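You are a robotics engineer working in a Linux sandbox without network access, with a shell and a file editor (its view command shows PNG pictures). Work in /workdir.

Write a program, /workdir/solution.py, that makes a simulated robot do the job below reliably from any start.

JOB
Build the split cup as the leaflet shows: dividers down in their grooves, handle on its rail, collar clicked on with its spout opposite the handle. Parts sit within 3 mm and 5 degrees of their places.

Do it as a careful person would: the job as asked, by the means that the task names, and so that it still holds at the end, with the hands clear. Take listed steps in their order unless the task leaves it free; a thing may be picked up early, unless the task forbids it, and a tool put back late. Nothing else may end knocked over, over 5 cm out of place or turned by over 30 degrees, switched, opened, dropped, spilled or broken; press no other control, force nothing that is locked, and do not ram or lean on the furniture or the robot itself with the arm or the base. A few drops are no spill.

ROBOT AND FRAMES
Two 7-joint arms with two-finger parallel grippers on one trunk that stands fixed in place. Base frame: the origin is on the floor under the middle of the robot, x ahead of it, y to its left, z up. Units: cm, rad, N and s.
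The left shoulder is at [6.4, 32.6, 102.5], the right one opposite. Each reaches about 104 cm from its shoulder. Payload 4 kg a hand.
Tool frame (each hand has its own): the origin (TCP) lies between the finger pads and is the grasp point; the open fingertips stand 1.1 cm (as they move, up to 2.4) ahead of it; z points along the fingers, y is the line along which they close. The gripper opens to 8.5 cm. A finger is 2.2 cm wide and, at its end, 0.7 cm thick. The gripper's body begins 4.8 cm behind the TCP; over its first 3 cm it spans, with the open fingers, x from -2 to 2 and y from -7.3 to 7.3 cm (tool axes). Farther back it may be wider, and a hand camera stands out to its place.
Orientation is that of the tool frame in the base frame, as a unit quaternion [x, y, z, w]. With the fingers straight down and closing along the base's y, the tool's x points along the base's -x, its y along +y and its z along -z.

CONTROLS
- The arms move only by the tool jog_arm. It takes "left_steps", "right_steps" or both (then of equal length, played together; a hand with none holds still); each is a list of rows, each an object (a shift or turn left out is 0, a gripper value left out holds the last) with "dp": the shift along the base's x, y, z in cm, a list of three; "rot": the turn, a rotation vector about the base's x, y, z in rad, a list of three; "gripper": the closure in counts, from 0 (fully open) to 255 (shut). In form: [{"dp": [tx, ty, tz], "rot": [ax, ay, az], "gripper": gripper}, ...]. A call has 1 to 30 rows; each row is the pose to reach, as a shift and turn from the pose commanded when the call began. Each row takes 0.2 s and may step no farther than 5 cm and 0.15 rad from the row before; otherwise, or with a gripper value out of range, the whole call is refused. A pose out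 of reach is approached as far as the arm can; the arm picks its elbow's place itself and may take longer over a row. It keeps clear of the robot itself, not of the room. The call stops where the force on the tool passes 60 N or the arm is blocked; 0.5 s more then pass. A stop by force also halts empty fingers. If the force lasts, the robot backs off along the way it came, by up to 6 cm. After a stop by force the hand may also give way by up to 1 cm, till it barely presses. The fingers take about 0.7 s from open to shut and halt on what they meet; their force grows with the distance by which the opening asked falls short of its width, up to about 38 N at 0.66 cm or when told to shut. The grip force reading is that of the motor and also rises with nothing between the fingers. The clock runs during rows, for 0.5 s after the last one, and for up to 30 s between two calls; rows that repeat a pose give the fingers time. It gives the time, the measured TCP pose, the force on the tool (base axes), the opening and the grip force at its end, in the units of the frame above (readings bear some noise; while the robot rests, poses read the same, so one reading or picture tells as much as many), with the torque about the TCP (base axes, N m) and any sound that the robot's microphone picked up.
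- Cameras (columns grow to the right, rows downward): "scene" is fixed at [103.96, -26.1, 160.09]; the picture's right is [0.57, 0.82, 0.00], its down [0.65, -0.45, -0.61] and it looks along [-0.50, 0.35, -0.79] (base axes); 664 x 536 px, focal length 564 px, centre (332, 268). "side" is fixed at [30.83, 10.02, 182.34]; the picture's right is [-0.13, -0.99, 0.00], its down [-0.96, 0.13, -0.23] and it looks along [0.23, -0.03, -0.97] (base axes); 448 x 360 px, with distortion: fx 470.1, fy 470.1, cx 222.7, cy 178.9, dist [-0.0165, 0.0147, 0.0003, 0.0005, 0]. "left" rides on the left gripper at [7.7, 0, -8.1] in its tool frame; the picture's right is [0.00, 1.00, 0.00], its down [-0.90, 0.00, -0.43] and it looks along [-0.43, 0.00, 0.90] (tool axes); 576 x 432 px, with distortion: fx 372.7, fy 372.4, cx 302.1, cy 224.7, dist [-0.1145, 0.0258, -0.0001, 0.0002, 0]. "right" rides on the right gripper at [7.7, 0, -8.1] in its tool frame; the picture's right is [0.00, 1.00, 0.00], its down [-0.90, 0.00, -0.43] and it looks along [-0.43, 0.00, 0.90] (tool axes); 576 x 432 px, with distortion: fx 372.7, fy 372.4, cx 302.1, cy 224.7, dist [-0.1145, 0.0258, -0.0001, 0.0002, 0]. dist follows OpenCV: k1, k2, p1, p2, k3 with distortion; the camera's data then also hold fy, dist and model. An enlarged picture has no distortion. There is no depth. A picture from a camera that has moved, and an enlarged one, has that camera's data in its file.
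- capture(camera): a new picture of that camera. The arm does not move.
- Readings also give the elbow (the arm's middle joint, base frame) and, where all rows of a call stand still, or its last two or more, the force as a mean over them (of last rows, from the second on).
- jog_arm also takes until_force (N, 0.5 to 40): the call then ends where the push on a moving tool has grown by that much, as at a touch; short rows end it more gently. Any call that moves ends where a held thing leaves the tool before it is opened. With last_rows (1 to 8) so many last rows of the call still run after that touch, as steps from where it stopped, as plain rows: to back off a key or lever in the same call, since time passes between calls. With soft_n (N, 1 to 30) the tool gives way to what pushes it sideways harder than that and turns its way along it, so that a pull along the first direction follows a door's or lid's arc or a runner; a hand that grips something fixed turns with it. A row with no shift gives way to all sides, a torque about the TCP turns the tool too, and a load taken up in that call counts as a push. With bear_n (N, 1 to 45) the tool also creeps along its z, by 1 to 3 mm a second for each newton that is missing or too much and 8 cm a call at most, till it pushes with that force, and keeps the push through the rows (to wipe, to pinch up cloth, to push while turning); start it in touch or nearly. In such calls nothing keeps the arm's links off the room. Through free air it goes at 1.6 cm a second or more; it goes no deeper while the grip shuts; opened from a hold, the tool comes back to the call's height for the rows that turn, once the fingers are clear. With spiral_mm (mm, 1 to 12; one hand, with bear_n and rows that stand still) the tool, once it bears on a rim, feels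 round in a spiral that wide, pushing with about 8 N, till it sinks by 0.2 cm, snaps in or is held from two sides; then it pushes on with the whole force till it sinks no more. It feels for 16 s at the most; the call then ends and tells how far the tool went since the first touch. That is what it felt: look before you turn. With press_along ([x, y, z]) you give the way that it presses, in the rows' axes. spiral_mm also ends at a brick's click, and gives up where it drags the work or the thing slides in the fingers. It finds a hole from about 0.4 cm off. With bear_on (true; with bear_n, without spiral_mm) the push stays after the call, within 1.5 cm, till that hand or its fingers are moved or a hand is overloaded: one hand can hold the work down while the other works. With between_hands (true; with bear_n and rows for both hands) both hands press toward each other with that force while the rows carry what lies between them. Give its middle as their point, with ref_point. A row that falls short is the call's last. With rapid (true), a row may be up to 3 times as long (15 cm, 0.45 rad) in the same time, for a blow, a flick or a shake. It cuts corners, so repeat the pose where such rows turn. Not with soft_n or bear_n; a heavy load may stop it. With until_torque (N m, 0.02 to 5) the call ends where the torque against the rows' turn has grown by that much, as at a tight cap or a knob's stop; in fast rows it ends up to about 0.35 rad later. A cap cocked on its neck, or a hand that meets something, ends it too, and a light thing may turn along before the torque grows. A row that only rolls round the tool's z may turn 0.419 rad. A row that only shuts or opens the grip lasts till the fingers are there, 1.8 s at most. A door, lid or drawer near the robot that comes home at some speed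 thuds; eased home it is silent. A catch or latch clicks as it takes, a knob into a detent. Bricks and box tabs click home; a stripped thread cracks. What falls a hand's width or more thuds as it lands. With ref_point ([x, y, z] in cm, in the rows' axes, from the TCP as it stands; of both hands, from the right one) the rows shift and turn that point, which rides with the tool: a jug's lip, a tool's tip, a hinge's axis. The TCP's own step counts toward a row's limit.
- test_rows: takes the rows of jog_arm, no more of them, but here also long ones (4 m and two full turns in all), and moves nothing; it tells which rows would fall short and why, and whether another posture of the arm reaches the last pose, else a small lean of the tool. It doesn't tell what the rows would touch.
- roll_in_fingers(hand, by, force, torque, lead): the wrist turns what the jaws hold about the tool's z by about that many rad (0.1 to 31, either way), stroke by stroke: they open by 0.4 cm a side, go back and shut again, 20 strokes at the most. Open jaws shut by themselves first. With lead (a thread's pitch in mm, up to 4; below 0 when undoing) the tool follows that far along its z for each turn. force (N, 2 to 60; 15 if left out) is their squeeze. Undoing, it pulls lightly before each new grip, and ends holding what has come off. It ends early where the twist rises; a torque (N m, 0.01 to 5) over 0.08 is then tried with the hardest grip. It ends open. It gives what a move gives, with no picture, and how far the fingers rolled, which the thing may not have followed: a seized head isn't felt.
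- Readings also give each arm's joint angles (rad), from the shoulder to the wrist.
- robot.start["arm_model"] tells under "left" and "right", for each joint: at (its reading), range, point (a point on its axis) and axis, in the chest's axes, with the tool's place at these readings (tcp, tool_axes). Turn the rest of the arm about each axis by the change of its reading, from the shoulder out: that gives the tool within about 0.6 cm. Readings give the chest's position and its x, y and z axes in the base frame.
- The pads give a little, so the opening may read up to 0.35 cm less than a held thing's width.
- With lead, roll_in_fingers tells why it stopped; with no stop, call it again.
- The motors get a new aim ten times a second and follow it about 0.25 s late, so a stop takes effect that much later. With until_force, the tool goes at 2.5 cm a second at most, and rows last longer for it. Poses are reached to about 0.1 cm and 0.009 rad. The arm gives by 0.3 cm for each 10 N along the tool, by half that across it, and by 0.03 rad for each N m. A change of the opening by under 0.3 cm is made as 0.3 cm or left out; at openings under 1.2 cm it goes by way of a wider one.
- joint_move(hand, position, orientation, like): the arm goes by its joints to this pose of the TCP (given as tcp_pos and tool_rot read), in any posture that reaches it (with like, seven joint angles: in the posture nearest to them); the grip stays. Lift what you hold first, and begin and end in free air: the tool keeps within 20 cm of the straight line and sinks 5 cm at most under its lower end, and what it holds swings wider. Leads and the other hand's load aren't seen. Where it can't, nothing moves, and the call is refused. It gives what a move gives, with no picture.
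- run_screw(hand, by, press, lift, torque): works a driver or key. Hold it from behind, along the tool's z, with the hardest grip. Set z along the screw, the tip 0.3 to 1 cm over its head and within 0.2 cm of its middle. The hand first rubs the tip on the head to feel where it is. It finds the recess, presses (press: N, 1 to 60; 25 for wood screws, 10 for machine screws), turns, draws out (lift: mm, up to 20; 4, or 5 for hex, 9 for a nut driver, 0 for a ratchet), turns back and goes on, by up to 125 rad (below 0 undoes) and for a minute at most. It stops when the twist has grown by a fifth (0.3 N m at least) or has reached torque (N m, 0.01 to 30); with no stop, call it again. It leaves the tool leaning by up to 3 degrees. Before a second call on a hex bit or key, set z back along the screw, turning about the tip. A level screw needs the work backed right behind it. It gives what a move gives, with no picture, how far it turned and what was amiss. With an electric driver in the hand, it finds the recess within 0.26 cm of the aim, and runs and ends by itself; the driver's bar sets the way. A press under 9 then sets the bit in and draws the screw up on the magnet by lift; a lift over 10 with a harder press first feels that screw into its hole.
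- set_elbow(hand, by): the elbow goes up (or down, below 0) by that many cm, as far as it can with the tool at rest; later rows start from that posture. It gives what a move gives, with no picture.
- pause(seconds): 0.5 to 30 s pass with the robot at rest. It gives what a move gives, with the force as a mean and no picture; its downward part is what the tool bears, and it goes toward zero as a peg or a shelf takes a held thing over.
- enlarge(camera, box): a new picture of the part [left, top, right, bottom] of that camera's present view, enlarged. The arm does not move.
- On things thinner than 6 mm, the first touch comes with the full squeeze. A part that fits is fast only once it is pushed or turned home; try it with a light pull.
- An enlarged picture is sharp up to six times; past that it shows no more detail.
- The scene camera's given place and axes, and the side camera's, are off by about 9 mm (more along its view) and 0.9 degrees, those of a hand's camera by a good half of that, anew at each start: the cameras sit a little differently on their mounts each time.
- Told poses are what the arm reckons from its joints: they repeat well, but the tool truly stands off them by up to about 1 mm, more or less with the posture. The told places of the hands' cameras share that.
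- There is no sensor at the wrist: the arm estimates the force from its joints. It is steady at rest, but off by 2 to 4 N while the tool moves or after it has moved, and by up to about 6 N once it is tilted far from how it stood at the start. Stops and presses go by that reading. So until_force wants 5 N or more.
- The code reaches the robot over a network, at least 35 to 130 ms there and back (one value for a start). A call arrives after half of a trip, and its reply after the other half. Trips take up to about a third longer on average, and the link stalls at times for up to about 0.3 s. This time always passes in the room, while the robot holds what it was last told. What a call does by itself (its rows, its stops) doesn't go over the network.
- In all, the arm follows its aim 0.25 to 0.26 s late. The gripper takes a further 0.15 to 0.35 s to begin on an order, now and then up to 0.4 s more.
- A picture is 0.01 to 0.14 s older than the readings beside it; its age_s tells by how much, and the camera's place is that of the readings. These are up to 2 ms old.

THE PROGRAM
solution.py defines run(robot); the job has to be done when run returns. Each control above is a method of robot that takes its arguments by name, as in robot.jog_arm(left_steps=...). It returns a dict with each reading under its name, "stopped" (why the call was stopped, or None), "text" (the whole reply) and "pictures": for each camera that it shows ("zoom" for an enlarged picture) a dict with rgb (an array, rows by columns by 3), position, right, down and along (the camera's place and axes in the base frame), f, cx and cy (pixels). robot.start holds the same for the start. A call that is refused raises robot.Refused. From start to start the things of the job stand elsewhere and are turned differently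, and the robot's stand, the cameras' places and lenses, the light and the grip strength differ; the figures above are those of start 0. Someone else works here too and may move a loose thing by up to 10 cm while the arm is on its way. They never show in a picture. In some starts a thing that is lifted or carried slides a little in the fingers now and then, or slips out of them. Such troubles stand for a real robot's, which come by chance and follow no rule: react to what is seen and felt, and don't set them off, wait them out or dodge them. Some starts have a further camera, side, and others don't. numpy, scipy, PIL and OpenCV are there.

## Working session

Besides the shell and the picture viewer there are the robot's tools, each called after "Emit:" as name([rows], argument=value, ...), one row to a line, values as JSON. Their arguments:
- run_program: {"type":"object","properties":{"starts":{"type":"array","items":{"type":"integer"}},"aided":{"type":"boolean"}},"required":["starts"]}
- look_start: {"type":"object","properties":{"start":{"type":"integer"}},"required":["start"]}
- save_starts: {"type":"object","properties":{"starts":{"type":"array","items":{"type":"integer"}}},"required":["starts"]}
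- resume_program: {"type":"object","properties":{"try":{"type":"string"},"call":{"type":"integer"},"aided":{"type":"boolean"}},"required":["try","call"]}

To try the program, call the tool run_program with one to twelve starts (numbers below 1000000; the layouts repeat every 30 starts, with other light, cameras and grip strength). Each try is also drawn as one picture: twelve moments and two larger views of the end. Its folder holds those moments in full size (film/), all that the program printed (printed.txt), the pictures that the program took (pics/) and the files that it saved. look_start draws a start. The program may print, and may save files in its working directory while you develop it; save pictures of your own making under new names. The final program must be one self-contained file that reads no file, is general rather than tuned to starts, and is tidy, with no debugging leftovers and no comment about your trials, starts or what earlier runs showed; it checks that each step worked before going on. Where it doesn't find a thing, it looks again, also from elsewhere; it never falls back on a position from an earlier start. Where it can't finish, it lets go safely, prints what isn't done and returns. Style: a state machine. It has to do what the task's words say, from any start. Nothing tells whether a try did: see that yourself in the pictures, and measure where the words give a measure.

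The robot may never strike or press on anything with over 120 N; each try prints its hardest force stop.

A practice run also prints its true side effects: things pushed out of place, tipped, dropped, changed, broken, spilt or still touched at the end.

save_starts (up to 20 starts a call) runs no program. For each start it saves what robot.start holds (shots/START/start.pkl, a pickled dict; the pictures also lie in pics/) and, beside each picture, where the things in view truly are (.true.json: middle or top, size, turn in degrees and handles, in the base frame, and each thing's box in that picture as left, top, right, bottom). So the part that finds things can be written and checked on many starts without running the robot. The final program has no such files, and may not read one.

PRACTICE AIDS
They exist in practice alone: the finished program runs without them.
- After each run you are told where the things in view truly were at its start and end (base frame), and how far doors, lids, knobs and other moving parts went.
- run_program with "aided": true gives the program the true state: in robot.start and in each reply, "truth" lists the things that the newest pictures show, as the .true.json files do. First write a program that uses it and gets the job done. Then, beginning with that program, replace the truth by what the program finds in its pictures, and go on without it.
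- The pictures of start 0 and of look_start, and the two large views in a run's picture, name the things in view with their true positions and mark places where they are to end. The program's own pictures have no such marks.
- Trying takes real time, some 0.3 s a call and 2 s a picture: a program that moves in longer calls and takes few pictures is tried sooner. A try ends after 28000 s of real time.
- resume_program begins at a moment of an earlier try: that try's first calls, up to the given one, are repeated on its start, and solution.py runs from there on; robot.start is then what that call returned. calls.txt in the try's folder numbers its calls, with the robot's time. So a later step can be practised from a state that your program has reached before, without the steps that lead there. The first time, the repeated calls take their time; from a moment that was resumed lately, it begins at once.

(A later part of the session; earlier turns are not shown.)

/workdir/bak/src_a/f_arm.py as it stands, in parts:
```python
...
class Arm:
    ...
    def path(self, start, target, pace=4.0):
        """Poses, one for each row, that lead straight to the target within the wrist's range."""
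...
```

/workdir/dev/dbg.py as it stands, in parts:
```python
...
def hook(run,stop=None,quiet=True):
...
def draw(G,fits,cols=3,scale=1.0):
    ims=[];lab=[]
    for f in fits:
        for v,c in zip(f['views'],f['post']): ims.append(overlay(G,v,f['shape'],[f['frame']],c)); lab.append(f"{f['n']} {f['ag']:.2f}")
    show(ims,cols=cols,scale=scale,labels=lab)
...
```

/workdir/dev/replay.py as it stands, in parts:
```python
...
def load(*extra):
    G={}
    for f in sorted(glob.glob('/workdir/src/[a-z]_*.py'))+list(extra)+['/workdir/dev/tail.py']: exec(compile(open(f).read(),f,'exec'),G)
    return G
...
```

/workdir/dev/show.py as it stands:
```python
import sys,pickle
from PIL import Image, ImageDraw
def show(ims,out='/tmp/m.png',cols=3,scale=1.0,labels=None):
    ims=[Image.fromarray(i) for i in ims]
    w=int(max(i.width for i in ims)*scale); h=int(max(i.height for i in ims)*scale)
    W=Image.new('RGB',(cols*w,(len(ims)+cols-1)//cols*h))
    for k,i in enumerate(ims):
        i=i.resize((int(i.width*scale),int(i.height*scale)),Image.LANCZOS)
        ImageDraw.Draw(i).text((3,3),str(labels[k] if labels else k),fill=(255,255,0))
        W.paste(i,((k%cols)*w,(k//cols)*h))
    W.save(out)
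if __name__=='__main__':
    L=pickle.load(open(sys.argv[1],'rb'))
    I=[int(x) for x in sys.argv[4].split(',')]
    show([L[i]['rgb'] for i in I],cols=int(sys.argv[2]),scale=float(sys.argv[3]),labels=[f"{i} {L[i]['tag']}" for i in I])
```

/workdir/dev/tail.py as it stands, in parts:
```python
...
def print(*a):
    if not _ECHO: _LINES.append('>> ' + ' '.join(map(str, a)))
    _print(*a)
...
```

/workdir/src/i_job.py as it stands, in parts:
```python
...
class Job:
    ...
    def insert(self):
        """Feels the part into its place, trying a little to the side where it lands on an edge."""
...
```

```bash
cd /workdir && sed -n 330,620p src/i_job.py
```

```text
                    return plan
        return None

    def plan_hand_over(self, part):
        """A plan to lift the lying part by its edges and hold its tab out to the other hand."""
        for height, spot in itertools.product((3, 8, 13), self.free_spots(part)):
            plans = []
            for taker in self.bench.arms:
                frames = [pose(spot + UP * height, UP * rad(turn) * taker.side) @ spin(y=rad(45)) @ spin(z=rad(face))
                          for turn in (65, 90, 115) for face in (90, -90)]
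                plans.append(self.best_plan(part, [self.bench.other(taker)], self.stages(part, [taker], frames),
                                            ABOVE, grasps=part.pinches))
            if cheapest(plans):
                return cheapest(plans)
        return None

    # ---- moving a thing

    def pick(self):
        """Takes the thing, from where it rests or out of the other hand."""
        bench, thing, arm, grasp = self.bench, self.thing, self.plan.arm, self.plan.grasp
        note("plan", arm.name, round(self.plan.cost, 2), "grasp", mdesc(grasp.frame), "goal", desc(self.plan.goal.frame))
        other, pinch = bench.other(arm), grasp in thing.pinches
        if not other.load:
            bench.make_way(arm)
        arm.grip(grasp.opening)
        bench.travel(arm, thing.frame @ grasp.frame @ shift(z=-BACK_OFF))
        self.confirm(arm, thing)
        take = thing.frame @ grasp.frame
        arm.move(take @ shift(z=-BACK_OFF))
        if arm.feel(take, TOUCH) and not pinch:
            arm.back_off()
            raise Setback(f"the fingers met something on their way to the {thing.name}")
        if pinch:
            met = arm.feel(take @ shift(z=PINCH_DEPTH), TOUCH - 1, pace=0.15)
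            note("pinch", met, mdesc(inverse(take) @ arm.frame), arm.gap, arm.reading("wrist_force"))
        arm.grip(SHUT)
        note("gripped", arm.gap, arm.reading("gripper_force"), arm.reading("wrist_force"), mdesc(inverse(take) @ arm.frame))
        if not max(0.5 * grasp.width, grasp.width - 1) < arm.gap < grasp.width + 0.6:
            arm.grip(grasp.opening)
            arm.back_off()
            raise Setback(f"the fingers did not close on the {thing.name}")
        arm.load, arm.grasp, arm.hold_gap, arm.taken_from = thing, grasp, arm.gap, thing.frame
        arm.in_hand = inverse(arm.frame) @ thing.frame if pinch else inverse(grasp.held)
        if other.load:
            other.release()
        else:
            arm.move(shift(z=bench.lift_height(thing, thing.frame)) @ arm.aim, pace=0.7)
        note("lifted", arm.gap, arm.reading("wrist_force"))
        return self.carry

    def confirm(self, arm, thing):
        """Measures the thing once more, with the camera of the hand that is about to take it."""
        bench, is_cup = self.bench, thing is self.cup
        view = bench.view(arm, surround(apply(thing.frame, thing.outline), 1.0))
        model = bench.cup_model(RIM, RIBS) if is_cup else thing.model
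        for earlier in self.views:
            earlier.looseness = 3.0
        frame, _ = fit(model, self.views + [view], thing.frame, NUDGED if is_cup else LOOSE, (0.4, 0.2, 0.1))
        agreement = fit(model, [view], frame, FIXED, (0.15,))[1]
        note("before grasp", round(agreement, 2), mdesc(inverse(thing.frame) @ frame), off(thing, frame))
        if agreement < 0.4:
            raise Setback(f"the {thing.name} has been moved")
        thing.frame = frame

    def carry(self):
        if self.plan.goal.twin is not None:
            return self.align
        return self.hand_over if self.plan.grasp in self.thing.pinches else self.set_down

    def set_down(self):
        self.put(self.plan.arm, self.plan.goal.frame)
        if self.thing is self.cup:
            self.cup.seated = True
        return self.choose

    def put(self, arm, frame):
        """Sets what the hand holds down at this pose."""
        bench, thing, target = self.bench, arm.load, frame @ inverse(arm.in_hand)
        bench.make_way(arm)
        bench.travel(arm, bench.holding_over(arm, frame))
        met = arm.feel(shift(z=-0.4) @ target, TOUCH - 1, pace=0.25)
        note("set down", met, mdesc(inverse(frame) @ thing.frame), arm.gap)
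        arm.release()
        thing.frame = frame

    def hand_over(self):
        """Holds the part out to the other hand and plans how that one takes it to its seat."""
        bench, part, giver = self.bench, self.thing, self.plan.arm
        bench.travel(giver, self.plan.goal.frame @ inverse(giver.in_hand))
        self.views = [bench.view(giver, surround(apply(part.frame, part.outline), 1.5))]
        self.measure_held(giver, self.views)
        self.plan = self.plan_seating(part, [bench.other(giver)])
        if self.plan is None:
            raise Setback(f"the {part.name} cannot be handed over")
        return self.pick

    def sight_cup(self, arm, part):
        """Measures the cup anew with both cameras; returns their pictures of it and the part."""
        bench, cup = self.bench, self.cup
        points = np.vstack([apply(cup.frame, cup.shape.points[cup.shape.groups == OUTER_RIM]),
                            apply(part.frame, part.outline)])
        views = [bench.view(a, surround(points, 0.8)) for a in (arm, bench.other(arm))]
        views[1].looseness = 3.0
        before, groups = shift(z=bench.table - cup.frame[2, 3]) @ cup.frame, (RIM, RIBS, RAIL)
        slid, _ = fit(bench.cup_model(RIM), views, before, SLID, (0.9, 0.5))
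        guess, _ = best_fit([bench.fit_cup(views, guess, groups, NUDGED, (0.25, 0.15)) for guess in (before, slid)])
        frame, agreement = bench.fit_cup(views, guess, groups, NUDGED, (0.15, 0.1), register=True)
        note("cup", round(agreement, 2), mdesc(inverse(before) @ frame), off(cup, frame))
        if agreement < 0.3:
            bench.set_cup(before)
            raise Setback("the cup has been moved")
        return views

    def over_seat(self, height):
        """The pose of the part in work this far above its seat."""
        return self.cup.frame @ shift(z=height) @ self.thing.seat @ self.plan.goal.twin

    def align(self):
        """Holds the part just over its seat while the other hand's camera watches from the side."""
        bench, part, arm = self.bench, self.thing, self.plan.arm
        bench.make_way(arm)
        bench.travel(arm, self.over_seat(part.entry + ABOVE) @ inverse(arm.in_hand))
        self.watch(bench.other(arm), part)
        self.measure_held(arm, self.sight_cup(arm, part))
        aside = pose(self.cup.frame[:3, 0] * part.standoff)
        arm.move(aside @ self.over_seat(part.entry + ABOVE) @ inverse(arm.in_hand))
        if arm.feel(aside @ self.over_seat(part.entry + HOVER) @ inverse(arm.in_hand), TOUCH):
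            raise Setback(f"the {part.name} met something above its seat")
        for _ in range(4):
            self.measure_held(arm, self.sight_cup(arm, part))
            hover = self.over_seat(part.entry + HOVER)
            distance, angle = apart(hover, part.frame)
            arm.move(hover @ inverse(arm.in_hand), pace=0.5)
            if distance < 0.2 and angle < 0.03:
                return self.insert
        raise Setback(f"the {part.name} does not come to rest over its seat")

    def measure_held(self, arm, views):
        """Measures the part in the fingers, where it may have slid."""
        part, pivot, fits = arm.load, inverse(arm.in_hand), []
        for sunk, swung, spans in HELD_GUESSES:
            guess = shift(z=-sunk) @ arm.frame @ spin(y=rad(swung)) @ arm.in_hand
            fits.append(fit(part.model, views, guess, HELD_SPREAD, spans, pivot))
            if len(fits) > 2 and best_fit(fits)[1] > 0.8:
                break
        frame, agreement = best_fit(fits)
        note("held", round(agreement, 2), "moved", mdesc(inverse(part.frame) @ frame), "to seat", self.plan.goal.twin is not None and mdesc(inverse(self.over_seat(0)) @ frame), off(part, frame), [round(f[1], 2) for f in fits])
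        if agreement < 0.55:
            raise Setback(f"the {part.name} is not seen in the fingers")
        part.frame, arm.in_hand = frame, inverse(arm.frame) @ frame
        if apart(inverse(arm.in_hand), arm.grasp.held)[0] > MOST_SLIDE and part not in self.bench.dividers:
            raise Setback(f"the {part.name} has slid too far in the fingers")

    def watch(self, arm, part):
        bench, cup = self.bench, self.cup
        entry = cup.frame @ shift(z=part.entry) @ part.seat
        points = apply(entry, part.outline[part.outline[:, 2] < 3])
        across = min((heading_of(k * cup.frame[:3, 1]) for k in (1, -1)), key=abs)
        heading = (across + arm.bearing(cup.centre)) / 2
        arm.grip(OPEN)
        bench.face(arm, points, heading, rad(32), 27, but=(cup, *bench.parts))

    def insert(self):
        """Feels the part into its place, trying a little to the side where it lands on an edge."""
        part, arm = self.thing, self.plan.arm

        def tool_at(height, aside):
            return pose(self.cup.frame[:3, :2] @ aside) @ self.over_seat(height) @ inverse(arm.in_hand)

        def short_of(height, aside, force, pace):
            met = arm.feel(tool_at(height, aside), force, pace)
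            note("lower", round(height, 2), aside, met, mdesc(inverse(self.over_seat(0)) @ part.frame), arm.reading("wrist_force"), arm.reading("wrist_torque"))
            return part.frame[2, 3] - self.over_seat(height)[2, 3]

        self.link.snapped = False
        for probe in PROBES:
            arm.move(tool_at(part.entry + HOVER, probe), pace=0.5)
            if short_of(max(part.entry - 1.3, part.drop - 0.1), probe, TOUCH, 0.15) < 0.4:
                break
        else:
            raise Setback(f"the {part.name} did not enter")
        if not part.drop and all(short_of(-0.3, probe, force, 0.4) > slack for force, slack in ((10, 0.5), (15, 1.6))):
            raise Setback(f"the {part.name} did not go down")
        arm.release()
        part.seated = part is self.bench.collar
        return self.check

    def check(self):
        """Makes sure that the part sits in its place, and takes the watching arm away."""
        part, arm = self.thing, self.plan.arm
        self.settle(part, self.sight_cup(arm, part))
        if not part.seated:
            raise Setback(f"the {part.name} is not seen in its place")
        self.bench.make_way(arm)
        return self.choose

    def plan_press(self):
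        """A pose in the collar's frame for each hand, at opposite points of its wall."""
        bench, collar, plans = self.bench, self.bench.collar, []
        for angle in (45, 60, 90, 120, 135, 225, 240, 270, 300, 315):
            leftward, choices = collar.frame[1, :3] @ toward(rad(angle)), []
            if leftward < 0:
                continue
            for arm, side in zip(bench.arms, (0, 180)):
                choices.append(min(
                    ((touch, cost + self.effort(
                        arm, collar, [shift(z=z) @ collar.frame @ touch for z in (0, ABOVE)], SHUT))
                     for touch, cost in collar_presses(rad(angle + side))), key=lambda choice: choice[1]))
            touches, costs = zip(*choices)
            plans.append((touches, sum(costs) + 10 * (1 - leftward)))
        touches, cost = min(plans, key=lambda plan: plan[1])
        note("press plan", [round(p[1], 1) for p in plans], [mdesc(t) for t in touches])
        if cost == math.inf:
            raise Setback("the collar cannot be reached to press it home")
        return touches

    def press(self):
        """Presses the collar with both hands, at opposite sides, until it clicks."""
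        bench, collar = self.bench, self.bench.collar
        touches = self.plan_press()
        bench.withdraw()
        for arm, touch in zip(bench.arms, touches):
            arm.grip(SHUT)
            bench.travel(arm, shift(z=ABOVE) @ collar.frame @ touch)
        self.sight_cup(self.plan.arm, collar)
        for arm, touch in zip(bench.arms, touches):
            arm.move(shift(z=HOVER) @ collar.frame @ touch, pace=1.0)
        for _ in range(round(PRESS_DEPTH / PRESS_STEP)):
            stopped = bench.lift_both(-PRESS_STEP)
            note("   press", [(mdesc(inverse(collar.frame @ t) @ a.frame), a.gap, a.reading("wrist_force")) for a, t in zip(bench.arms, touches)])
            if stopped or self.link.snapped:
                break
        for _ in range(3):
            bench.lift_both(min(4, (collar.frame @ touches[0])[2, 3] + ABOVE - bench.arms[0].aim[2, 3]))
        if not self.link.snapped:
            raise Setback("the collar did not click")
        return self.check

    # ---- ends

    def holders(self):
        return [arm for arm in self.bench.arms if arm.load]

    def let_go(self):
        """Lowers what a hand holds until it rests, and opens."""
        for arm in self.holders():
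            arm.feel(shift(z=self.bench.table - arm.aim[2, 3]) @ arm.aim, TOUCH, pace=0.25)
            arm.release()

    def recover(self):
        """Takes the hands out of the work, to look at everything again.

        A divider held by its tab stays in the hand; anything else is put back and taken anew.
        """
        self.bench.withdraw()
        if any(arm.grasp in arm.load.pinches or not arm.load.pinches for arm in self.holders()):
            self.put_back()
            self.bench.withdraw()
        return self.survey

    def finish(self):
        self.bench.withdraw()
        print("the split cup is built")

    def put_back(self):
        for arm in self.holders():
            self.put(arm, arm.taken_from)

    def give_up(self):
        """Puts down what is in hand, takes the arms away and tells what is left to do."""
        for step in (self.bench.withdraw, self.put_back, self.let_go, self.bench.withdraw):
            with contextlib.suppress(Setback):
                step()
        undone = [f"{part.name} not in place" for part in self.bench.parts if not part.seated]
        undone += ["collar not clicked on"] * (not self.link.snapped)
        print("not done:", ", ".join(undone) or "the arms are not parked")


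def run(robot):
    Job(robot).run()
```

```bash
cd /workdir && cat dev/moved.py; python3 dev/moved.py 'runs/028_start25'; python3 dev/moved.py 'runs/028_start28'; python3 dev/moved.py 'runs/028_start33'; ls runs/028_start25
```

```text
"""python3 dev/moved.py GLOB: calls in which the stand, the board or other things moved."""
import sys,glob,pickle,numpy as np
own=('white split cup','narrow pink divider','wide teal divider','purple cup handle','grey spout collar')
for run in sorted(glob.glob('/workdir/runs/'+sys.argv[1])):
    try: s,log=pickle.load(open(run+'/rec.pkl','rb'))
    except Exception: continue
    last={};out=[]
    for i,r in enumerate([s]+[r for _,_,r in log]):
        if isinstance(r,dict):
            T=r.get('truth') or []
            for t in T:
                n=t['name']
                if n in own or sum(u['name']==n for u in T)>1 or 'centre' not in t: continue
                d=np.linalg.norm(np.subtract(t['centre'],last.setdefault(n,t['centre'])))
                if d>0.35: out.append(f"{n}@{i}:{d:.1f}"); last[n]=t['centre']
    if out: print(run.split('/')[-1],out[:8])
calls.txt
film
film.png
notes.txt
pics
printed.txt
rec.pkl
solution.py
```

```bash
cd /workdir && python3 dev/moved.py '028_*'; grep -n "" runs/028_start25/notes.txt | awk -F'[][]' '$2>=215 && $2<=275' | cut -c1-260
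```

```text
028_start16 ['divider stand@322:11.1', 'divider stand@323:17.4', 'split cup leaflet@323:1.8', 'cup parts board@323:2.1', 'divider stand@324:0.7', 'split cup leaflet@324:0.5', 'cup parts board@324:1.1', 'divider stand@326:0.6']
028_start25 ['divider stand@254:4.3']
028_start33 ['small riser cup@361:17.0']
118:[222] cup 0.84 t [ 0.02  0.02 -0.05] r [-0.   -0.    0.09] <off [-0.05  0.04 -0.04] 0.5 true tilt 0>
119:[222] held 1.0 moved t [-0.05  0.   -0.04] r [-0.03  0.17  0.21] to seat t [-0.08  0.1  11.13] r [0.13 0.2  0.08] <off [-0.04  0.02 -0.06] 0.6 true tilt 0> [(1.0), (1.0), (1.0)]
120:[226] cup 0.83 t [ 0.   -0.01 -0.01] r [-0.   -0.   -0.12] <off [-0.06  0.05  0.01] 0.4 true tilt 0>
121:[226] held 0.99 moved t [-0.02  0.04  0.02] r [0.02 0.05 0.05] to seat t [-0.07  0.02  8.58] r [0.15 0.26 0.25] <off [ 0.03  0.   -0.06] 0.6 true tilt 0> [(0.99), (0.99), (0.99)]
122:[227] STATE insert teal divider t 291.1
123:[229] lower 6.8 (0, 0) False t [-0.03  0.02  6.79] r [0.15 0.26 0.25] [-0.4  0.5  0.5] [-0.11 -0.1  -0.01]
124:[230] lower -0.3 (0, 0) False t [-0.06 -0.   -0.03] r [0.15 0.26 0.25] [-0.2  0.1  6.6] [0.21 0.19 0.09]
125:[232] STATE check teal divider t 302.1
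126:[234] cup 0.87 t [-0.    0.46  0.02] r [ 0. -0.  1.] <off [-0.03  0.05  0.04] 0.4 true tilt 0>
127:[234] check teal divider 0.68 t [ 0.05  0.05 -0.04] r [-0. -0. -0.] <off [ 0.    0.08 -0.05] 0.4 true tilt 0>
128:[237] STATE choose teal divider t 306.9
129:[237] STATE locate pink divider t 306.9
130:[244] loose pink divider [(0.84), (0.84)] [56.28 45.38 76.78] yaw 96.0 tilt 0.1 <off [-0.01  0.08 -0.12] 0.0 true tilt 0>
131:[244] STATE pick pink divider t 316.0
132:[244] plan left 0.42 grasp t [-0.   0.  10.7] r [  0. 180.   0.] goal [58.48 14.93 76.39] yaw -113.6 tilt 0.0
133:[248] before grasp 1.0 t [-0.04  0.05  0.01] r [-0.03 -0.02 -0.05] <off [-0.06  0.03 -0.11] -0.0 true tilt 0>
134:[251] gripped 0.24 35.4 [ 0.9 -0.4  0.5] t [ 0.03 -0.01  0.02] r [ 0.38 -0.09  0.15]
135:[252] lifted 0.24 [-1.9 -1.9 -0.5]
136:[252] STATE carry pink divider t 326.6
137:[252] STATE align pink divider t 326.6
138:[253] route [[7.3, 45.3, 15.3], [15.3, 20.5, 15.3], [15.3, 20.5, 15.3], [15.3, 20.5, 22.2], [9.5, 14.9, 22.2]]
139:[264] cup 0.79 t [ 0.   -0.03 -0.03] r [-0.   -0.    0.02] <off [-0.06  0.07 -0.01] 0.4 true tilt 0>
140:[264] held 1.0 moved t [-0.04  0.02 -1.58] r [ 0.02 -0.51  0.12] to seat t [-0.12  0.01  9.54] r [-0.07 -0.45  0.17] <off [ 0.03  0.09 -0.03] 0.5 true tilt 0> [(0.75), (0.77), (0.78), (1.0)]
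141:[268] cup 0.78 t [ 0.    0.02 -0.02] r [-0.    0.   -0.06] <off [-0.04  0.05 -0.  ] 0.3 true tilt 0>
142:[268] held 0.97 moved t [-0.    0.    0.01] r [0.01 0.07 0.1 ] to seat t [-0.01  0.02  8.59] r [-0.06  0.04  0.24] <off [-0.01  0.03 -0.07] 0.6 true tilt 0> [(0.97), (0.97), (0.96)]
143:[269] STATE insert pink divider t 350.5
144:[271] lower 6.8 (0, 0) False t [ 0.   -0.01  6.78] r [-0.06  0.04 -0.18] [-0.6 -2.7  0.7] [ 0.36 -0.12  0.05]
145:[272] lower -0.3 (0, 0) False t [-0.02  0.08 -0.01] r [ 0.07 -0.18 -0.18] [-0.4 -0.3  5.2] [0.07 0.2  0.11]
146:[274] STATE check pink divider t 361.4
```

```bash
cd /workdir && python3 - <<'E'
import pickle,numpy as np
s,log=pickle.load(open('runs/028_start33/rec.pkl','rb'))
last=None
for i,r in enumerate([s]+[r for _,_,r in log]):
    if isinstance(r,dict):
        T=[t for t in r.get('truth') or [] if 'riser' in t['name']]
        c=[np.round(t['centre'],0).tolist() for t in T]
        if T and c!=last: print(i,c,T[0].get('size')); last=c
print({t['name'] for t in s['truth']})
E
tail -25 runs/028_start33/printed.txt; grep -n "" runs/028_start28/notes.txt | cut -c1-220 | sed -n 125,230p
```

```text
259 [[92.0, 50.0, 79.0]] [4.9, 4.7, 4.4]
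361 [[92.0, 67.0, 79.0]] [4.9, 4.7, 4.4]
{'white split cup', 'narrow pink divider', 'purple cup handle', 'divider stand', 'grey spout collar', 'wide teal divider'}
setback in align: the teal divider has slipped out of the fingers
setback in locate: the teal divider is not where it was
setback in locate: the teal divider is not where it was
setback in insert: the teal divider did not go down
setback in locate: the teal divider is not where it was
setback in locate: the teal divider was not found
setback in locate: the teal divider was not found
setback in locate: the teal divider was not found
setback in locate: the teal divider was not found
setback in locate: the teal divider was not found
setback in locate: the teal divider was not found
setback in locate: the teal divider was not found
not done: teal divider not in place, pink divider not in place, pink divider not in place, handle not in place, collar not in place, collar not clicked on
cpu 122
125:[235] STATE locate pink divider t 311.0
126:[241] loose pink divider [(1.0), (1.0)] [62.47 37.73 78.19] yaw 94.5 tilt 90.0 <off [ 0.05  0.05 -0.01] 0.5 true tilt 90>
127:[241] 
128:>> setback in locate: the pink divider cannot be taken as it lies
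129:[241] STATE recover pink divider t 322.5
130:[243] STATE survey pink divider t 329.0
131:[267] rim 0.424445241689682 [61.4  13.8  84.54]
132:[267] coarse pink divider 0.81 [71.8  28.5  76.64] yaw -80.0 tilt 0.0 <off [ 0.1   0.5  -0.26] 4.0 true tilt 0>
133:[267] coarse pink divider 0.68 [62.5 38.5 77.8] yaw 90.0 tilt 90.0 <off [ 0.1  0.4 -0.4] -4.0 true tilt 90>
134:[267] coarse handle 0.66 [73.31  2.45 76.64] yaw 160.0 tilt 0.0 <off [ 0.7  -0.1  -0.26] 1.0 true tilt 0>
135:[267] coarse collar 0.79 [ 67.34 -18.17  76.6 ] yaw 10.0 tilt 0.0 <off [ 0.5  -0.2  -0.28] 0.0 true tilt 0>
136:[267] table 76.03502394454078 edge 54.298876468592724 foot 77.29887646859272
137:[267] STATE measure_cup pink divider t 349.6
138:[273] view 0.94 [61.68 13.99 75.99] yaw -113.2 tilt 0.0 t [-0.1  -0.26  0.27] r [-0.04  0.32  0.06]
139:[276] view 1.0 [61.67 13.98 76.  ] yaw -113.2 tilt 0.0 t [-0.1  -0.26  0.27] r [-0.04  0.32  0.06]
140:[279] view 1.0 [61.68 13.98 76.02] yaw -113.2 tilt 0.0 t [-0.1  -0.26  0.27] r [-0.04  0.32  0.06]
141:[279] mount left t [-0.1  -0.26  0.27] r [-0.04  0.32  0.06] 0.87 [61.68 13.98 76.02] yaw -113.2 tilt 0.0 <off [-0.04  0.06  0.07] 0.8 true tilt 0>
142:[279] check pink divider 0.0 t [ 0. -0.  0.] r [ 0.  0. -0.] <off [ -7.63 -15.04  -0.48] -29.2 true tilt 0>
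143:[279] coarse pink divider 0.81 [71.8  28.5  76.64] yaw -80.0 tilt 0.0 <off [ 0.1   0.5  -0.26] 4.0 true tilt 0>
144:[279] coarse pink divider 0.68 [62.5 38.5 77.8] yaw 90.0 tilt 90.0 <off [ 0.1  0.4 -0.4] -4.0 true tilt 90>
145:[279] coarse handle 0.66 [73.31  2.45 76.64] yaw 160.0 tilt 0.0 <off [ 0.7  -0.1  -0.26] 1.0 true tilt 0>
146:[279] coarse collar 0.79 [ 67.34 -18.17  76.6 ] yaw 10.0 tilt 0.0 <off [ 0.5  -0.2  -0.28] 0.0 true tilt 0>
147:[279] table 76.03502394454078 edge 54.298876468592724 foot 77.29887646859272
148:[279] STATE choose pink divider t 363.2
149:[279] STATE locate pink divider t 363.2
150:[286] loose pink divider [(1.0), (1.0)] [62.48 37.73 78.19] yaw 94.5 tilt 90.0 <off [ 0.07  0.05 -0.01] 0.5 true tilt 90>
151:[286] 
152:>> setback in locate: the pink divider cannot be taken as it lies
153:[286] STATE recover pink divider t 376.1
154:[288] STATE survey pink divider t 381.7
155:[312] rim 0.40560948848724365 [61.6  14.2  84.54]
156:[312] coarse pink divider 0.8 [71.8  28.5  76.64] yaw -90.0 tilt 0.0 <off [ 0.1   0.5  -0.26] -6.0 true tilt 0>
157:[312] coarse pink divider 0.7 [62.5 38.5 77.8] yaw 90.0 tilt 90.0 <off [ 0.1  0.4 -0.4] -4.0 true tilt 90>
158:[312] coarse handle 0.65 [73.31  2.45 76.64] yaw 160.0 tilt 0.0 <off [ 0.7  -0.1  -0.26] 1.0 true tilt 0>
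159:[312] coarse collar 0.78 [ 67.34 -18.17  76.6 ] yaw 10.0 tilt 0.0 <off [ 0.5  -0.2  -0.28] 0.0 true tilt 0>
160:[312] table 76.03502394454078 edge 54.298876468592724 foot 77.29887646859272
161:[312] STATE measure_cup pink divider t 406.2
162:[319] view 0.97 [61.69 14.01 75.99] yaw -113.2 tilt 0.0 t [-0.1  -0.26  0.27] r [-0.04  0.32  0.06]
163:[323] view 1.0 [61.68 13.99 76.01] yaw -113.2 tilt 0.0 t [-0.1  -0.26  0.27] r [-0.04  0.32  0.06]
164:[327] view 0.99 [61.66 13.99 76.01] yaw -113.2 tilt 0.0 t [-0.1  -0.26  0.27] r [-0.04  0.32  0.06]
165:[327] mount left t [-0.1  -0.26  0.27] r [-0.04  0.32  0.06] 0.87 [61.67 13.99 76.01] yaw -113.2 tilt 0.0 <off [-0.05  0.06  0.06] 0.8 true tilt 0>
166:[327] check pink divider 0.0 t [-0.  0.  0.] r [-0. -0.  0.] <off [ -7.64 -15.04  -0.49] -29.2 true tilt 0>
167:[327] coarse pink divider 0.8 [71.8  28.5  76.64] yaw -90.0 tilt 0.0 <off [ 0.1   0.5  -0.26] -6.0 true tilt 0>
168:[327] coarse pink divider 0.7 [62.5 38.5 77.8] yaw 90.0 tilt 90.0 <off [ 0.1  0.4 -0.4] -4.0 true tilt 90>
169:[327] coarse handle 0.65 [73.31  2.45 76.64] yaw 160.0 tilt 0.0 <off [ 0.7  -0.1  -0.26] 1.0 true tilt 0>
170:[327] coarse collar 0.78 [ 67.34 -18.17  76.6 ] yaw 10.0 tilt 0.0 <off [ 0.5  -0.2  -0.28] 0.0 true tilt 0>
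171:[327] table 76.03502394454078 edge 54.298876468592724 foot 77.29887646859272
172:[327] STATE choose pink divider t 421.2
173:[327] STATE locate pink divider t 421.2
174:[333] loose pink divider [(1.0), (1.0)] [62.46 37.72 78.19] yaw 94.5 tilt 90.0 <off [ 0.05  0.04 -0.01] 0.5 true tilt 90>
175:[333] 
176:>> setback in locate: the pink divider cannot be taken as it lies
177:[333] STATE recover pink divider t 432.0
178:[335] STATE survey pink divider t 437.7
179:[358] rim 0.41260460019111633 [61.6  14.   84.54]
180:[358] coarse pink divider 0.8 [71.8  28.5  76.64] yaw -90.0 tilt 0.0 <off [ 0.1   0.5  -0.26] -6.0 true tilt 0>
181:[358] coarse pink divider 0.7 [62.5 38.5 77.8] yaw 90.0 tilt 90.0 <off [ 0.1  0.4 -0.4] -4.0 true tilt 90>
182:[358] coarse handle 0.65 [73.31  2.45 76.64] yaw 160.0 tilt 0.0 <off [ 0.7  -0.1  -0.26] 1.0 true tilt 0>
183:[358] coarse collar 0.79 [ 67.34 -18.17  76.6 ] yaw 10.0 tilt 0.0 <off [ 0.5  -0.2  -0.28] 0.0 true tilt 0>
184:[358] table 76.03502394454078 edge 54.298876468592724 foot 77.29887646859272
185:[358] STATE measure_cup pink divider t 459.5
186:[364] view 0.96 [61.65 14.   75.99] yaw -113.2 tilt 0.0 t [-0.1  -0.26  0.27] r [-0.04  0.32  0.06]
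187:[367] view 1.0 [61.67 13.99 76.  ] yaw -113.2 tilt 0.0 t [-0.1  -0.26  0.27] r [-0.04  0.32  0.06]
188:[370] view 1.0 [61.66 13.99 76.01] yaw -113.2 tilt 0.0 t [-0.1  -0.26  0.27] r [-0.04  0.32  0.06]
189:[370] mount left t [-0.1  -0.26  0.27] r [-0.04  0.32  0.06] 0.87 [61.66 13.99 76.01] yaw -113.2 tilt 0.0 <off [-0.06  0.06  0.06] 0.8 true tilt 0>
190:[370] check pink divider 0.0 t [0. 0. 0.] r [-0.  0.  0.] <off [ -7.65 -15.04  -0.49] -29.2 true tilt 0>
191:[370] coarse pink divider 0.8 [71.8  28.5  76.64] yaw -90.0 tilt 0.0 <off [ 0.1   0.5  -0.26] -6.0 true tilt 0>
192:[370] coarse pink divider 0.7 [62.5 38.5 77.8] yaw 90.0 tilt 90.0 <off [ 0.1  0.4 -0.4] -4.0 true tilt 90>
193:[370] coarse handle 0.65 [73.31  2.45 76.64] yaw 160.0 tilt 0.0 <off [ 0.7  -0.1  -0.26] 1.0 true tilt 0>
194:[370] coarse collar 0.79 [ 67.34 -18.17  76.6 ] yaw 10.0 tilt 0.0 <off [ 0.5  -0.2  -0.28] 0.0 true tilt 0>
195:[370] table 76.03502394454078 edge 54.298876468592724 foot 77.29887646859272
196:[370] STATE choose pink divider t 473.0
197:[370] STATE locate pink divider t 473.0
198:[376] loose pink divider [(1.0), (1.0)] [62.48 37.73 78.17] yaw 94.4 tilt 90.0 <off [ 0.06  0.04 -0.02] 0.4 true tilt 90>
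199:[376] 
200:>> setback in locate: the pink divider cannot be taken as it lies
201:[376] STATE recover pink divider t 483.9
202:[378] STATE survey pink divider t 489.6
203:[403] rim 0.426015704870224 [61.6  13.8  84.54]
204:[403] coarse pink divider 0.8 [71.8  28.5  76.64] yaw -80.0 tilt 0.0 <off [ 0.1   0.5  -0.26] 4.0 true tilt 0>
205:[403] coarse pink divider 0.68 [62.5 38.5 77.8] yaw 90.0 tilt 90.0 <off [ 0.1  0.4 -0.4] -4.0 true tilt 90>
206:[403] coarse handle 0.66 [73.31  2.45 76.64] yaw 160.0 tilt 0.0 <off [ 0.7  -0.1  -0.26] 1.0 true tilt 0>
207:[403] coarse collar 0.79 [ 67.34 -18.17  76.6 ] yaw 10.0 tilt 0.0 <off [ 0.5  -0.2  -0.28] 0.0 true tilt 0>
208:[403] table 76.03502394454078 edge 54.298876468592724 foot 77.29887646859272
209:[403] STATE measure_cup pink divider t 517.2
210:[410] view 0.97 [61.65 13.99 76.  ] yaw -113.2 tilt 0.0 t [-0.1  -0.26  0.27] r [-0.04  0.32  0.06]
211:[414] view 1.0 [61.67 13.99 76.  ] yaw -113.2 tilt 0.0 t [-0.1  -0.26  0.27] r [-0.04  0.32  0.06]
212:[417] view 1.0 [61.66 13.99 76.01] yaw -113.2 tilt 0.0 t [-0.1  -0.26  0.27] r [-0.04  0.32  0.06]
213:[417] mount left t [-0.1  -0.26  0.27] r [-0.04  0.32  0.06] 0.87 [61.66 13.99 76.01] yaw -113.2 tilt 0.0 <off [-0.06  0.07  0.06] 0.8 true tilt 0>
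214:[417] check pink divider 0.0 t [0. 0. 0.] r [-0.  0. -0.] <off [ -7.65 -15.03  -0.49] -29.2 true tilt 0>
215:[417] coarse pink divider 0.8 [71.8  28.5  76.64] yaw -80.0 tilt 0.0 <off [ 0.1   0.5  -0.26] 4.0 true tilt 0>
216:[417] coarse pink divider 0.68 [62.5 38.5 77.8] yaw 90.0 tilt 90.0 <off [ 0.1  0.4 -0.4] -4.0 true tilt 90>
217:[417] coarse handle 0.66 [73.31  2.45 76.64] yaw 160.0 tilt 0.0 <off [ 0.7  -0.1  -0.26] 1.0 true tilt 0>
218:[417] coarse collar 0.79 [ 67.34 -18.17  76.6 ] yaw 10.0 tilt 0.0 <off [ 0.5  -0.2  -0.28] 0.0 true tilt 0>
219:[417] table 76.03502394454078 edge 54.298876468592724 foot 77.29887646859272
220:[417] STATE choose pink divider t 531.5
221:[417] STATE locate pink divider t 531.5
222:[423] loose pink divider [(1.0), (1.0)] [62.47 37.74 78.18] yaw 94.5 tilt 90.0 <off [ 0.06  0.05 -0.02] 0.5 true tilt 90>
223:[423] 
224:>> setback in locate: the pink divider cannot be taken as it lies
225:[423] STATE recover pink divider t 542.9
226:[425] STATE survey pink divider t 548.7
227:[451] rim 0.40347978472709656 [61.4  14.2  84.54]
228:[451] coarse pink divider 0.79 [71.8  28.5  76.64] yaw -90.0 tilt 0.0 <off [ 0.1   0.5  -0.26] -6.0 true tilt 0>
229:[451] coarse pink divider 0.7 [62.5 38.5 77.8] yaw 90.0 tilt 90.0 <off [ 0.1  0.4 -0.4] -4.0 true tilt 90>
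230:[451] coarse handle 0.65 [73.31  2.45 76.64] yaw 160.0 tilt 0.0 <off [ 0.7  -0.1  -0.26] 1.0 true tilt 0>
```

View /workdir/runs/028_start33/film.png

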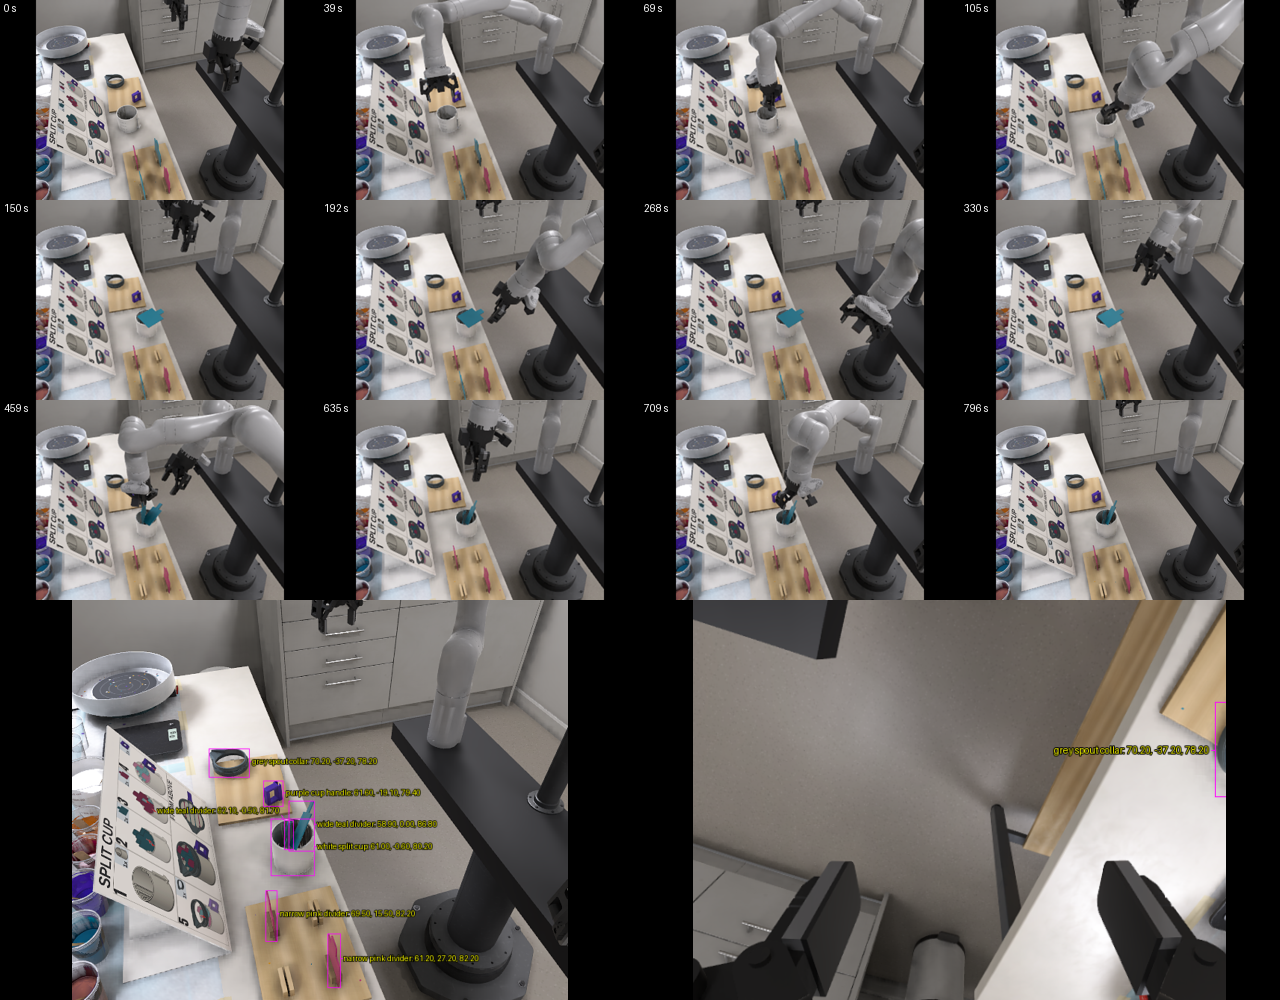

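```bash
cd /workdir && cat dev/dbg.py dev/replay.py dev/firstloose.py; grep -n "collar" runs/028_start26/notes.txt | cut -c1-230
```

```text
"""python3 dev/dbg.py RUN CALL: replays up to CALL, and hooks fit() to keep its arguments."""
import sys; sys.path.insert(0,'/workdir/dev')
from replay import *
from show import show
import cv2,io,contextlib,copy
def hook(run,stop=None,quiet=True):
    G=load(); fits=[]; f0=G['fit']
    def fit(shape,views,guess,*a,**k):
        pre=[(v.told.copy(),v.mount.error.copy()) for v in views]
        r=f0(shape,views,guess,*a,**k)
        fits.append(dict(n=G['_REC'].n,shape=shape,views=list(views),guess=guess,a=a,k=k,frame=r[0],ag=r[1],pre=pre,post=[v.camera.copy() for v in views])); return r
    G['fit']=fit; R=Replay(run,stop); J=G['Job']; i0=J.__init__
    def init(s,robot): i0(s,robot); G['job']=s
    J.__init__=init
    buf=io.StringIO()
    try:
        with contextlib.redirect_stdout(buf) if quiet else contextlib.nullcontext(): G['run'](R)
    except End as e: print(e)
    G['fit']=f0; G['out']=buf.getvalue()
    return G,fits
def overlay(G,view,shape,frames,cam=None,groups=None):
    im=view.rgb.astype(np.uint8).copy(); told=view.told
    if cam is not None: view.told=cam@np.linalg.inv(view.mount.error)
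    for frame,col in zip(frames,((0,255,0),(255,0,0),(0,0,255))):
      for e in shape:
        p,n,i=G['visible_edges'](e,frame,view)
        for q in view.project(G['apply'](frame,p)): cv2.circle(im,(int(round(q[0]*16)),int(round(q[1]*16))),20,col,-1,cv2.LINE_AA,4)
    view.told=told
    return im
def draw(G,fits,cols=3,scale=1.0):
    ims=[];lab=[]
    for f in fits:
        for v,c in zip(f['views'],f['post']): ims.append(overlay(G,v,f['shape'],[f['frame']],c)); lab.append(f"{f['n']} {f['ag']:.2f}")
    show(ims,cols=cols,scale=scale,labels=lab)
if __name__=='__main__':
    ns=[int(x) for x in sys.argv[2].split(',')]
    G,fits=hook(sys.argv[1],max(ns))
    draw(G,[[f for f in fits if f['n']==n][-1] for n in ns],cols=int(sys.argv[3]) if len(sys.argv)>3 else 3,scale=float(sys.argv[4]) if len(sys.argv)>4 else 1.0)
"""Replays a recorded try against the present sources (as long as the calls stay the same)."""
import pickle,glob,sys,numpy as np
from PIL import Image
class Refused(Exception): pass
class End(BaseException): pass
class Replay:
    replay=True; Refused=Refused
    def __init__(s,run,stop=None):
        run=sorted(glob.glob(f'/workdir/runs/{run}*'),key=len)[0]
        s.start,s.log=pickle.load(open(run+'/rec.pkl','rb')); s.i=0; s.stop=stop
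        n=sum(len(r['pictures']) for _,_,r in s.log if isinstance(r,dict))
        s.files=sorted(glob.glob(run+'/pics/*.png'),key=lambda f:int(f.split('/')[-1].split('_')[0]))[-n:] if n else []; k=0
        for _,_,r in s.log:
            if isinstance(r,dict):
                for p in r['pictures'].values(): p['file']=s.files[k]; k+=1
    def picture(s,n):
        p=list(s.log[n-1][2]['pictures'].values())[0]; return {**p,'rgb':np.array(Image.open(p['file']).convert('RGB'))}
    def readings(s,n):
        return next((r for _,_,r in s.log[:n][::-1] if isinstance(r,dict) and 't' in r),s.start)
    def __getattr__(s,name):
        def f(**kw):
            if s.i>=len(s.log) or s.i==s.stop: raise End('end')
            n,k,r=s.log[s.i]; s.i+=1
            if n!=name: raise End(f'diverged at call {s.i}: {name} for {n}')
            if isinstance(r,str): raise Refused(r)
            return {**r,'pictures':{c:s.picture(s.i) for c in r['pictures']}}
        return f
def load(*extra):
    G={}
    for f in sorted(glob.glob('/workdir/src/[a-z]_*.py'))+list(extra)+['/workdir/dev/tail.py']: exec(compile(open(f).read(),f,'exec'),G)
    return G
if __name__=='__main__':
    G=load(*sys.argv[3:])
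    try: G['run'](Replay(sys.argv[1],int(sys.argv[2]) if len(sys.argv)>2 else None))
    except End as e: print(e)
"""python3 dev/firstloose.py RUN...: the two close views of the first 'loose' fit after the drop."""
import sys,re; sys.path.insert(0,'/workdir/dev')
from replay import *
from show import show
ims=[];lab=[]
for run in sys.argv[1:]:
    R=Replay(run); t=open(f'/workdir/runs/{run}/notes.txt').read(); t=t[t.index('slipped out'):]
    n=int(re.search(r'\[(\d+)\] loose',t)[1]); ims.append(R.picture(n)['rgb']); lab.append(f'{run} {n}')
show(ims,cols=3,scale=0.8,labels=lab)
3:[4] INJECT {'name': np.str_('collar'), 'rows': 14, 'done': False}
10:[28] coarse collar 0.69 [ 62.12 -23.    76.56] yaw 180.0 tilt 0.0 <off [ 0.15 -0.5  -0.32] -1.0 true tilt 0>
26:[52] coarse collar 0.73 [ 62.12 -23.    76.56] yaw 180.0 tilt 0.0 <off [ 0.15 -0.5  -0.32] -1.0 true tilt 0>
161:[315] STATE locate collar t 431.7
162:[321] loose collar [(0.91), (0.91)] [ 61.98 -22.63  76.86] yaw -178.4 tilt 0.3 <off [ 0.   -0.16 -0.03] 0.6 true tilt 0>
163:[321] STATE pick collar t 437.1
168:[329] STATE carry collar t 450.2
169:[329] STATE align collar t 450.2
173:>> setback in align: the collar has slipped out of the fingers
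174:[333] STATE recover collar t 463.6
175:[336] STATE survey collar t 468.4
176:[360] collar on cup 0.48440828919410706 [ 77.15 -39.5   83.28] yaw -70.0 tilt 0.0 <off [ 10.58 -27.31   6.4 ] 142.0 true tilt 0>
178:[360] coarse collar 0.75 [ 67.98 -13.98  76.54] yaw 150.0 tilt 0.0 <off [ 0.24 -0.4  -0.34] 2.0 true tilt 0>
180:[360] STATE measure_cup collar t 494.0
185:[369] check collar 0.34 t [-0.01  0.01  0.1 ] r [-0.  0.  0.] <off [-4.42 13.43  6.48] -80.4 true tilt 0>
186:[369] coarse collar 0.75 [ 67.98 -13.98  76.54] yaw 150.0 tilt 0.0 <off [ 0.24 -0.4  -0.34] 2.0 true tilt 0>
188:[369] STATE choose collar t 502.5
189:[369] STATE locate collar t 502.5
190:[375] loose collar [(0.67), (0.69)] [ 67.67 -13.71  76.86] yaw 44.7 tilt 0.1 <off [ 1.46  0.07 -0.03] -103.3 true tilt 0>
191:[375] STATE pick collar t 516.6
196:[384] STATE carry collar t 534.6
197:[384] STATE align collar t 534.6
202:>> setback in align: the collar is not seen in the fingers
203:[398] STATE recover collar t 558.9
207:[414] STATE survey collar t 590.5
208:[438] collar on cup 0.4387558698654175 [ 77.14 -43.    83.28] yaw -50.0 tilt 0.0 <off [ 10.86 -30.64   6.4 ] 161.0 true tilt 0>
210:[438] coarse collar 0.76 [ 67.98 -13.98  76.54] yaw 150.0 tilt 0.0 <off [ 0.24 -0.4  -0.34] 1.0 true tilt 0>
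212:[438] STATE measure_cup collar t 613.4
217:[447] check collar 0.35 t [-0.    0.04  0.12] r [-0. -0. -0.] <off [-4.46 13.44  6.47] -81.4 true tilt 0>
218:[447] coarse collar 0.76 [ 67.98 -13.98  76.54] yaw 150.0 tilt 0.0 <off [ 0.24 -0.4  -0.34] 1.0 true tilt 0>
220:[447] STATE choose collar t 620.8
221:[447] STATE locate collar t 620.8
222:[453] loose collar [(0.7), (0.68)] [ 67.67 -13.72  76.83] yaw 50.7 tilt 0.2 <off [ 1.38  0.13 -0.05] -98.3 true tilt 0>
223:[453] STATE pick collar t 636.4
228:[462] STATE carry collar t 654.5
229:[462] STATE align collar t 654.5
239:[485] STATE insert collar t 690.2
241:[489] STATE check collar t 696.1
243:[491] check collar 0.67 t [ 0.01 -0.03  0.09] r [ 0. -0.  0.] <off [1.31 0.5  0.02] -91.5 true tilt 0>
244:[495] STATE choose collar t 705.4
245:[495] STATE press collar t 705.4
257:[521] STATE check collar t 741.7
259:[523] check collar 0.63 t [ 0. -0.  0.] r [ 0.  0. -0.] <off [1.25 0.49 0.02] -91.2 true tilt 0>
260:[528] STATE choose collar t 751.1
261:[528] STATE finish collar t 751.1
```

```bash
cd /workdir && cat > /tmp/c26.py <<'E'
import sys; sys.path.insert(0,'/workdir/dev')
import replay,dbg
dbg.load=lambda: replay.load('/workdir/dev/inject.py')
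import numpy as np,math
G,fits=dbg.hook('028_start26',375)
f=[f for f in fits if f['n']==375]
ring=max([x for x in f if x['shape'][0].groups==(0,)],key=lambda x:x['ag'])
views=ring['views']; sh=ring['shape'][0].shape
E=G['Edges']; sp=E(sh,(1,))
for t in range(0,360,6):
    fr=ring['frame']@G['spin'](z=math.radians(t))
    print(round(math.degrees(G['heading_of'](fr[:3,0]))), round(G['edge_score'](sp,fr,views,2.5),2), round(G['edge_score'](E(sh),fr,views,2.5),2), [len(G['visible_edges'](sp,fr,v)[0]) for v in views])
dbg.draw(G,[f[-1]],cols=2)
E
python3 /tmp/c26.py
```

```text
end
150 1.7 3.76 [57, 65]
156 1.69 3.69 [65, 65]
162 1.79 3.67 [65, 65]
168 1.7 3.61 [65, 65]
174 1.68 3.55 [65, 65]
180 1.67 3.54 [65, 57]
-174 1.77 3.53 [65, 57]
-168 1.72 3.46 [65, 57]
-162 1.9 3.48 [65, 57]
-156 1.91 3.46 [57, 57]
-150 2.01 3.45 [57, 57]
-144 1.85 3.39 [57, 57]
-138 1.56 3.33 [57, 55]
-132 1.46 3.3 [57, 55]
-126 1.44 3.29 [57, 52]
-120 1.39 3.24 [57, 52]
-114 1.46 3.25 [57, 52]
-108 1.44 3.25 [54, 52]
-102 1.54 3.25 [52, 52]
-96 1.53 3.21 [52, 52]
-90 1.52 3.19 [52, 52]
-84 1.32 3.14 [52, 52]
-78 1.29 3.13 [52, 52]
-72 1.15 3.11 [52, 44]
-66 1.19 3.1 [52, 44]
-60 1.55 3.16 [52, 44]
-54 2.02 3.27 [52, 44]
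-48 2.02 3.28 [49, 44]
-42 1.74 3.26 [44, 44]
-36 1.85 3.3 [44, 44]
-30 1.87 3.3 [44, 44]
-24 2.03 3.35 [44, 44]
-18 2.19 3.38 [44, 44]
-12 2.3 3.42 [44, 44]
-6 2.38 3.44 [44, 44]
0 2.41 3.45 [44, 44]
6 2.34 3.46 [44, 44]
12 2.17 3.43 [44, 44]
18 2.08 3.43 [44, 44]
24 1.85 3.38 [44, 44]
30 1.83 3.38 [44, 44]
36 2.12 3.46 [44, 48]
42 2.73 3.56 [45, 52]
48 2.69 3.55 [52, 52]
54 2.61 3.55 [52, 52]
60 1.97 3.43 [52, 52]
66 1.68 3.4 [52, 52]
72 1.56 3.38 [52, 52]
78 1.45 3.39 [52, 52]
84 1.35 3.4 [52, 52]
90 1.42 3.45 [52, 55]
96 1.52 3.52 [52, 55]
102 1.51 3.54 [54, 55]
108 1.43 3.55 [57, 57]
114 1.32 3.55 [57, 57]
120 1.35 3.59 [57, 57]
126 1.52 3.67 [57, 57]
132 1.53 3.71 [57, 57]
138 1.57 3.76 [57, 57]
144 1.48 3.75 [57, 57]
```

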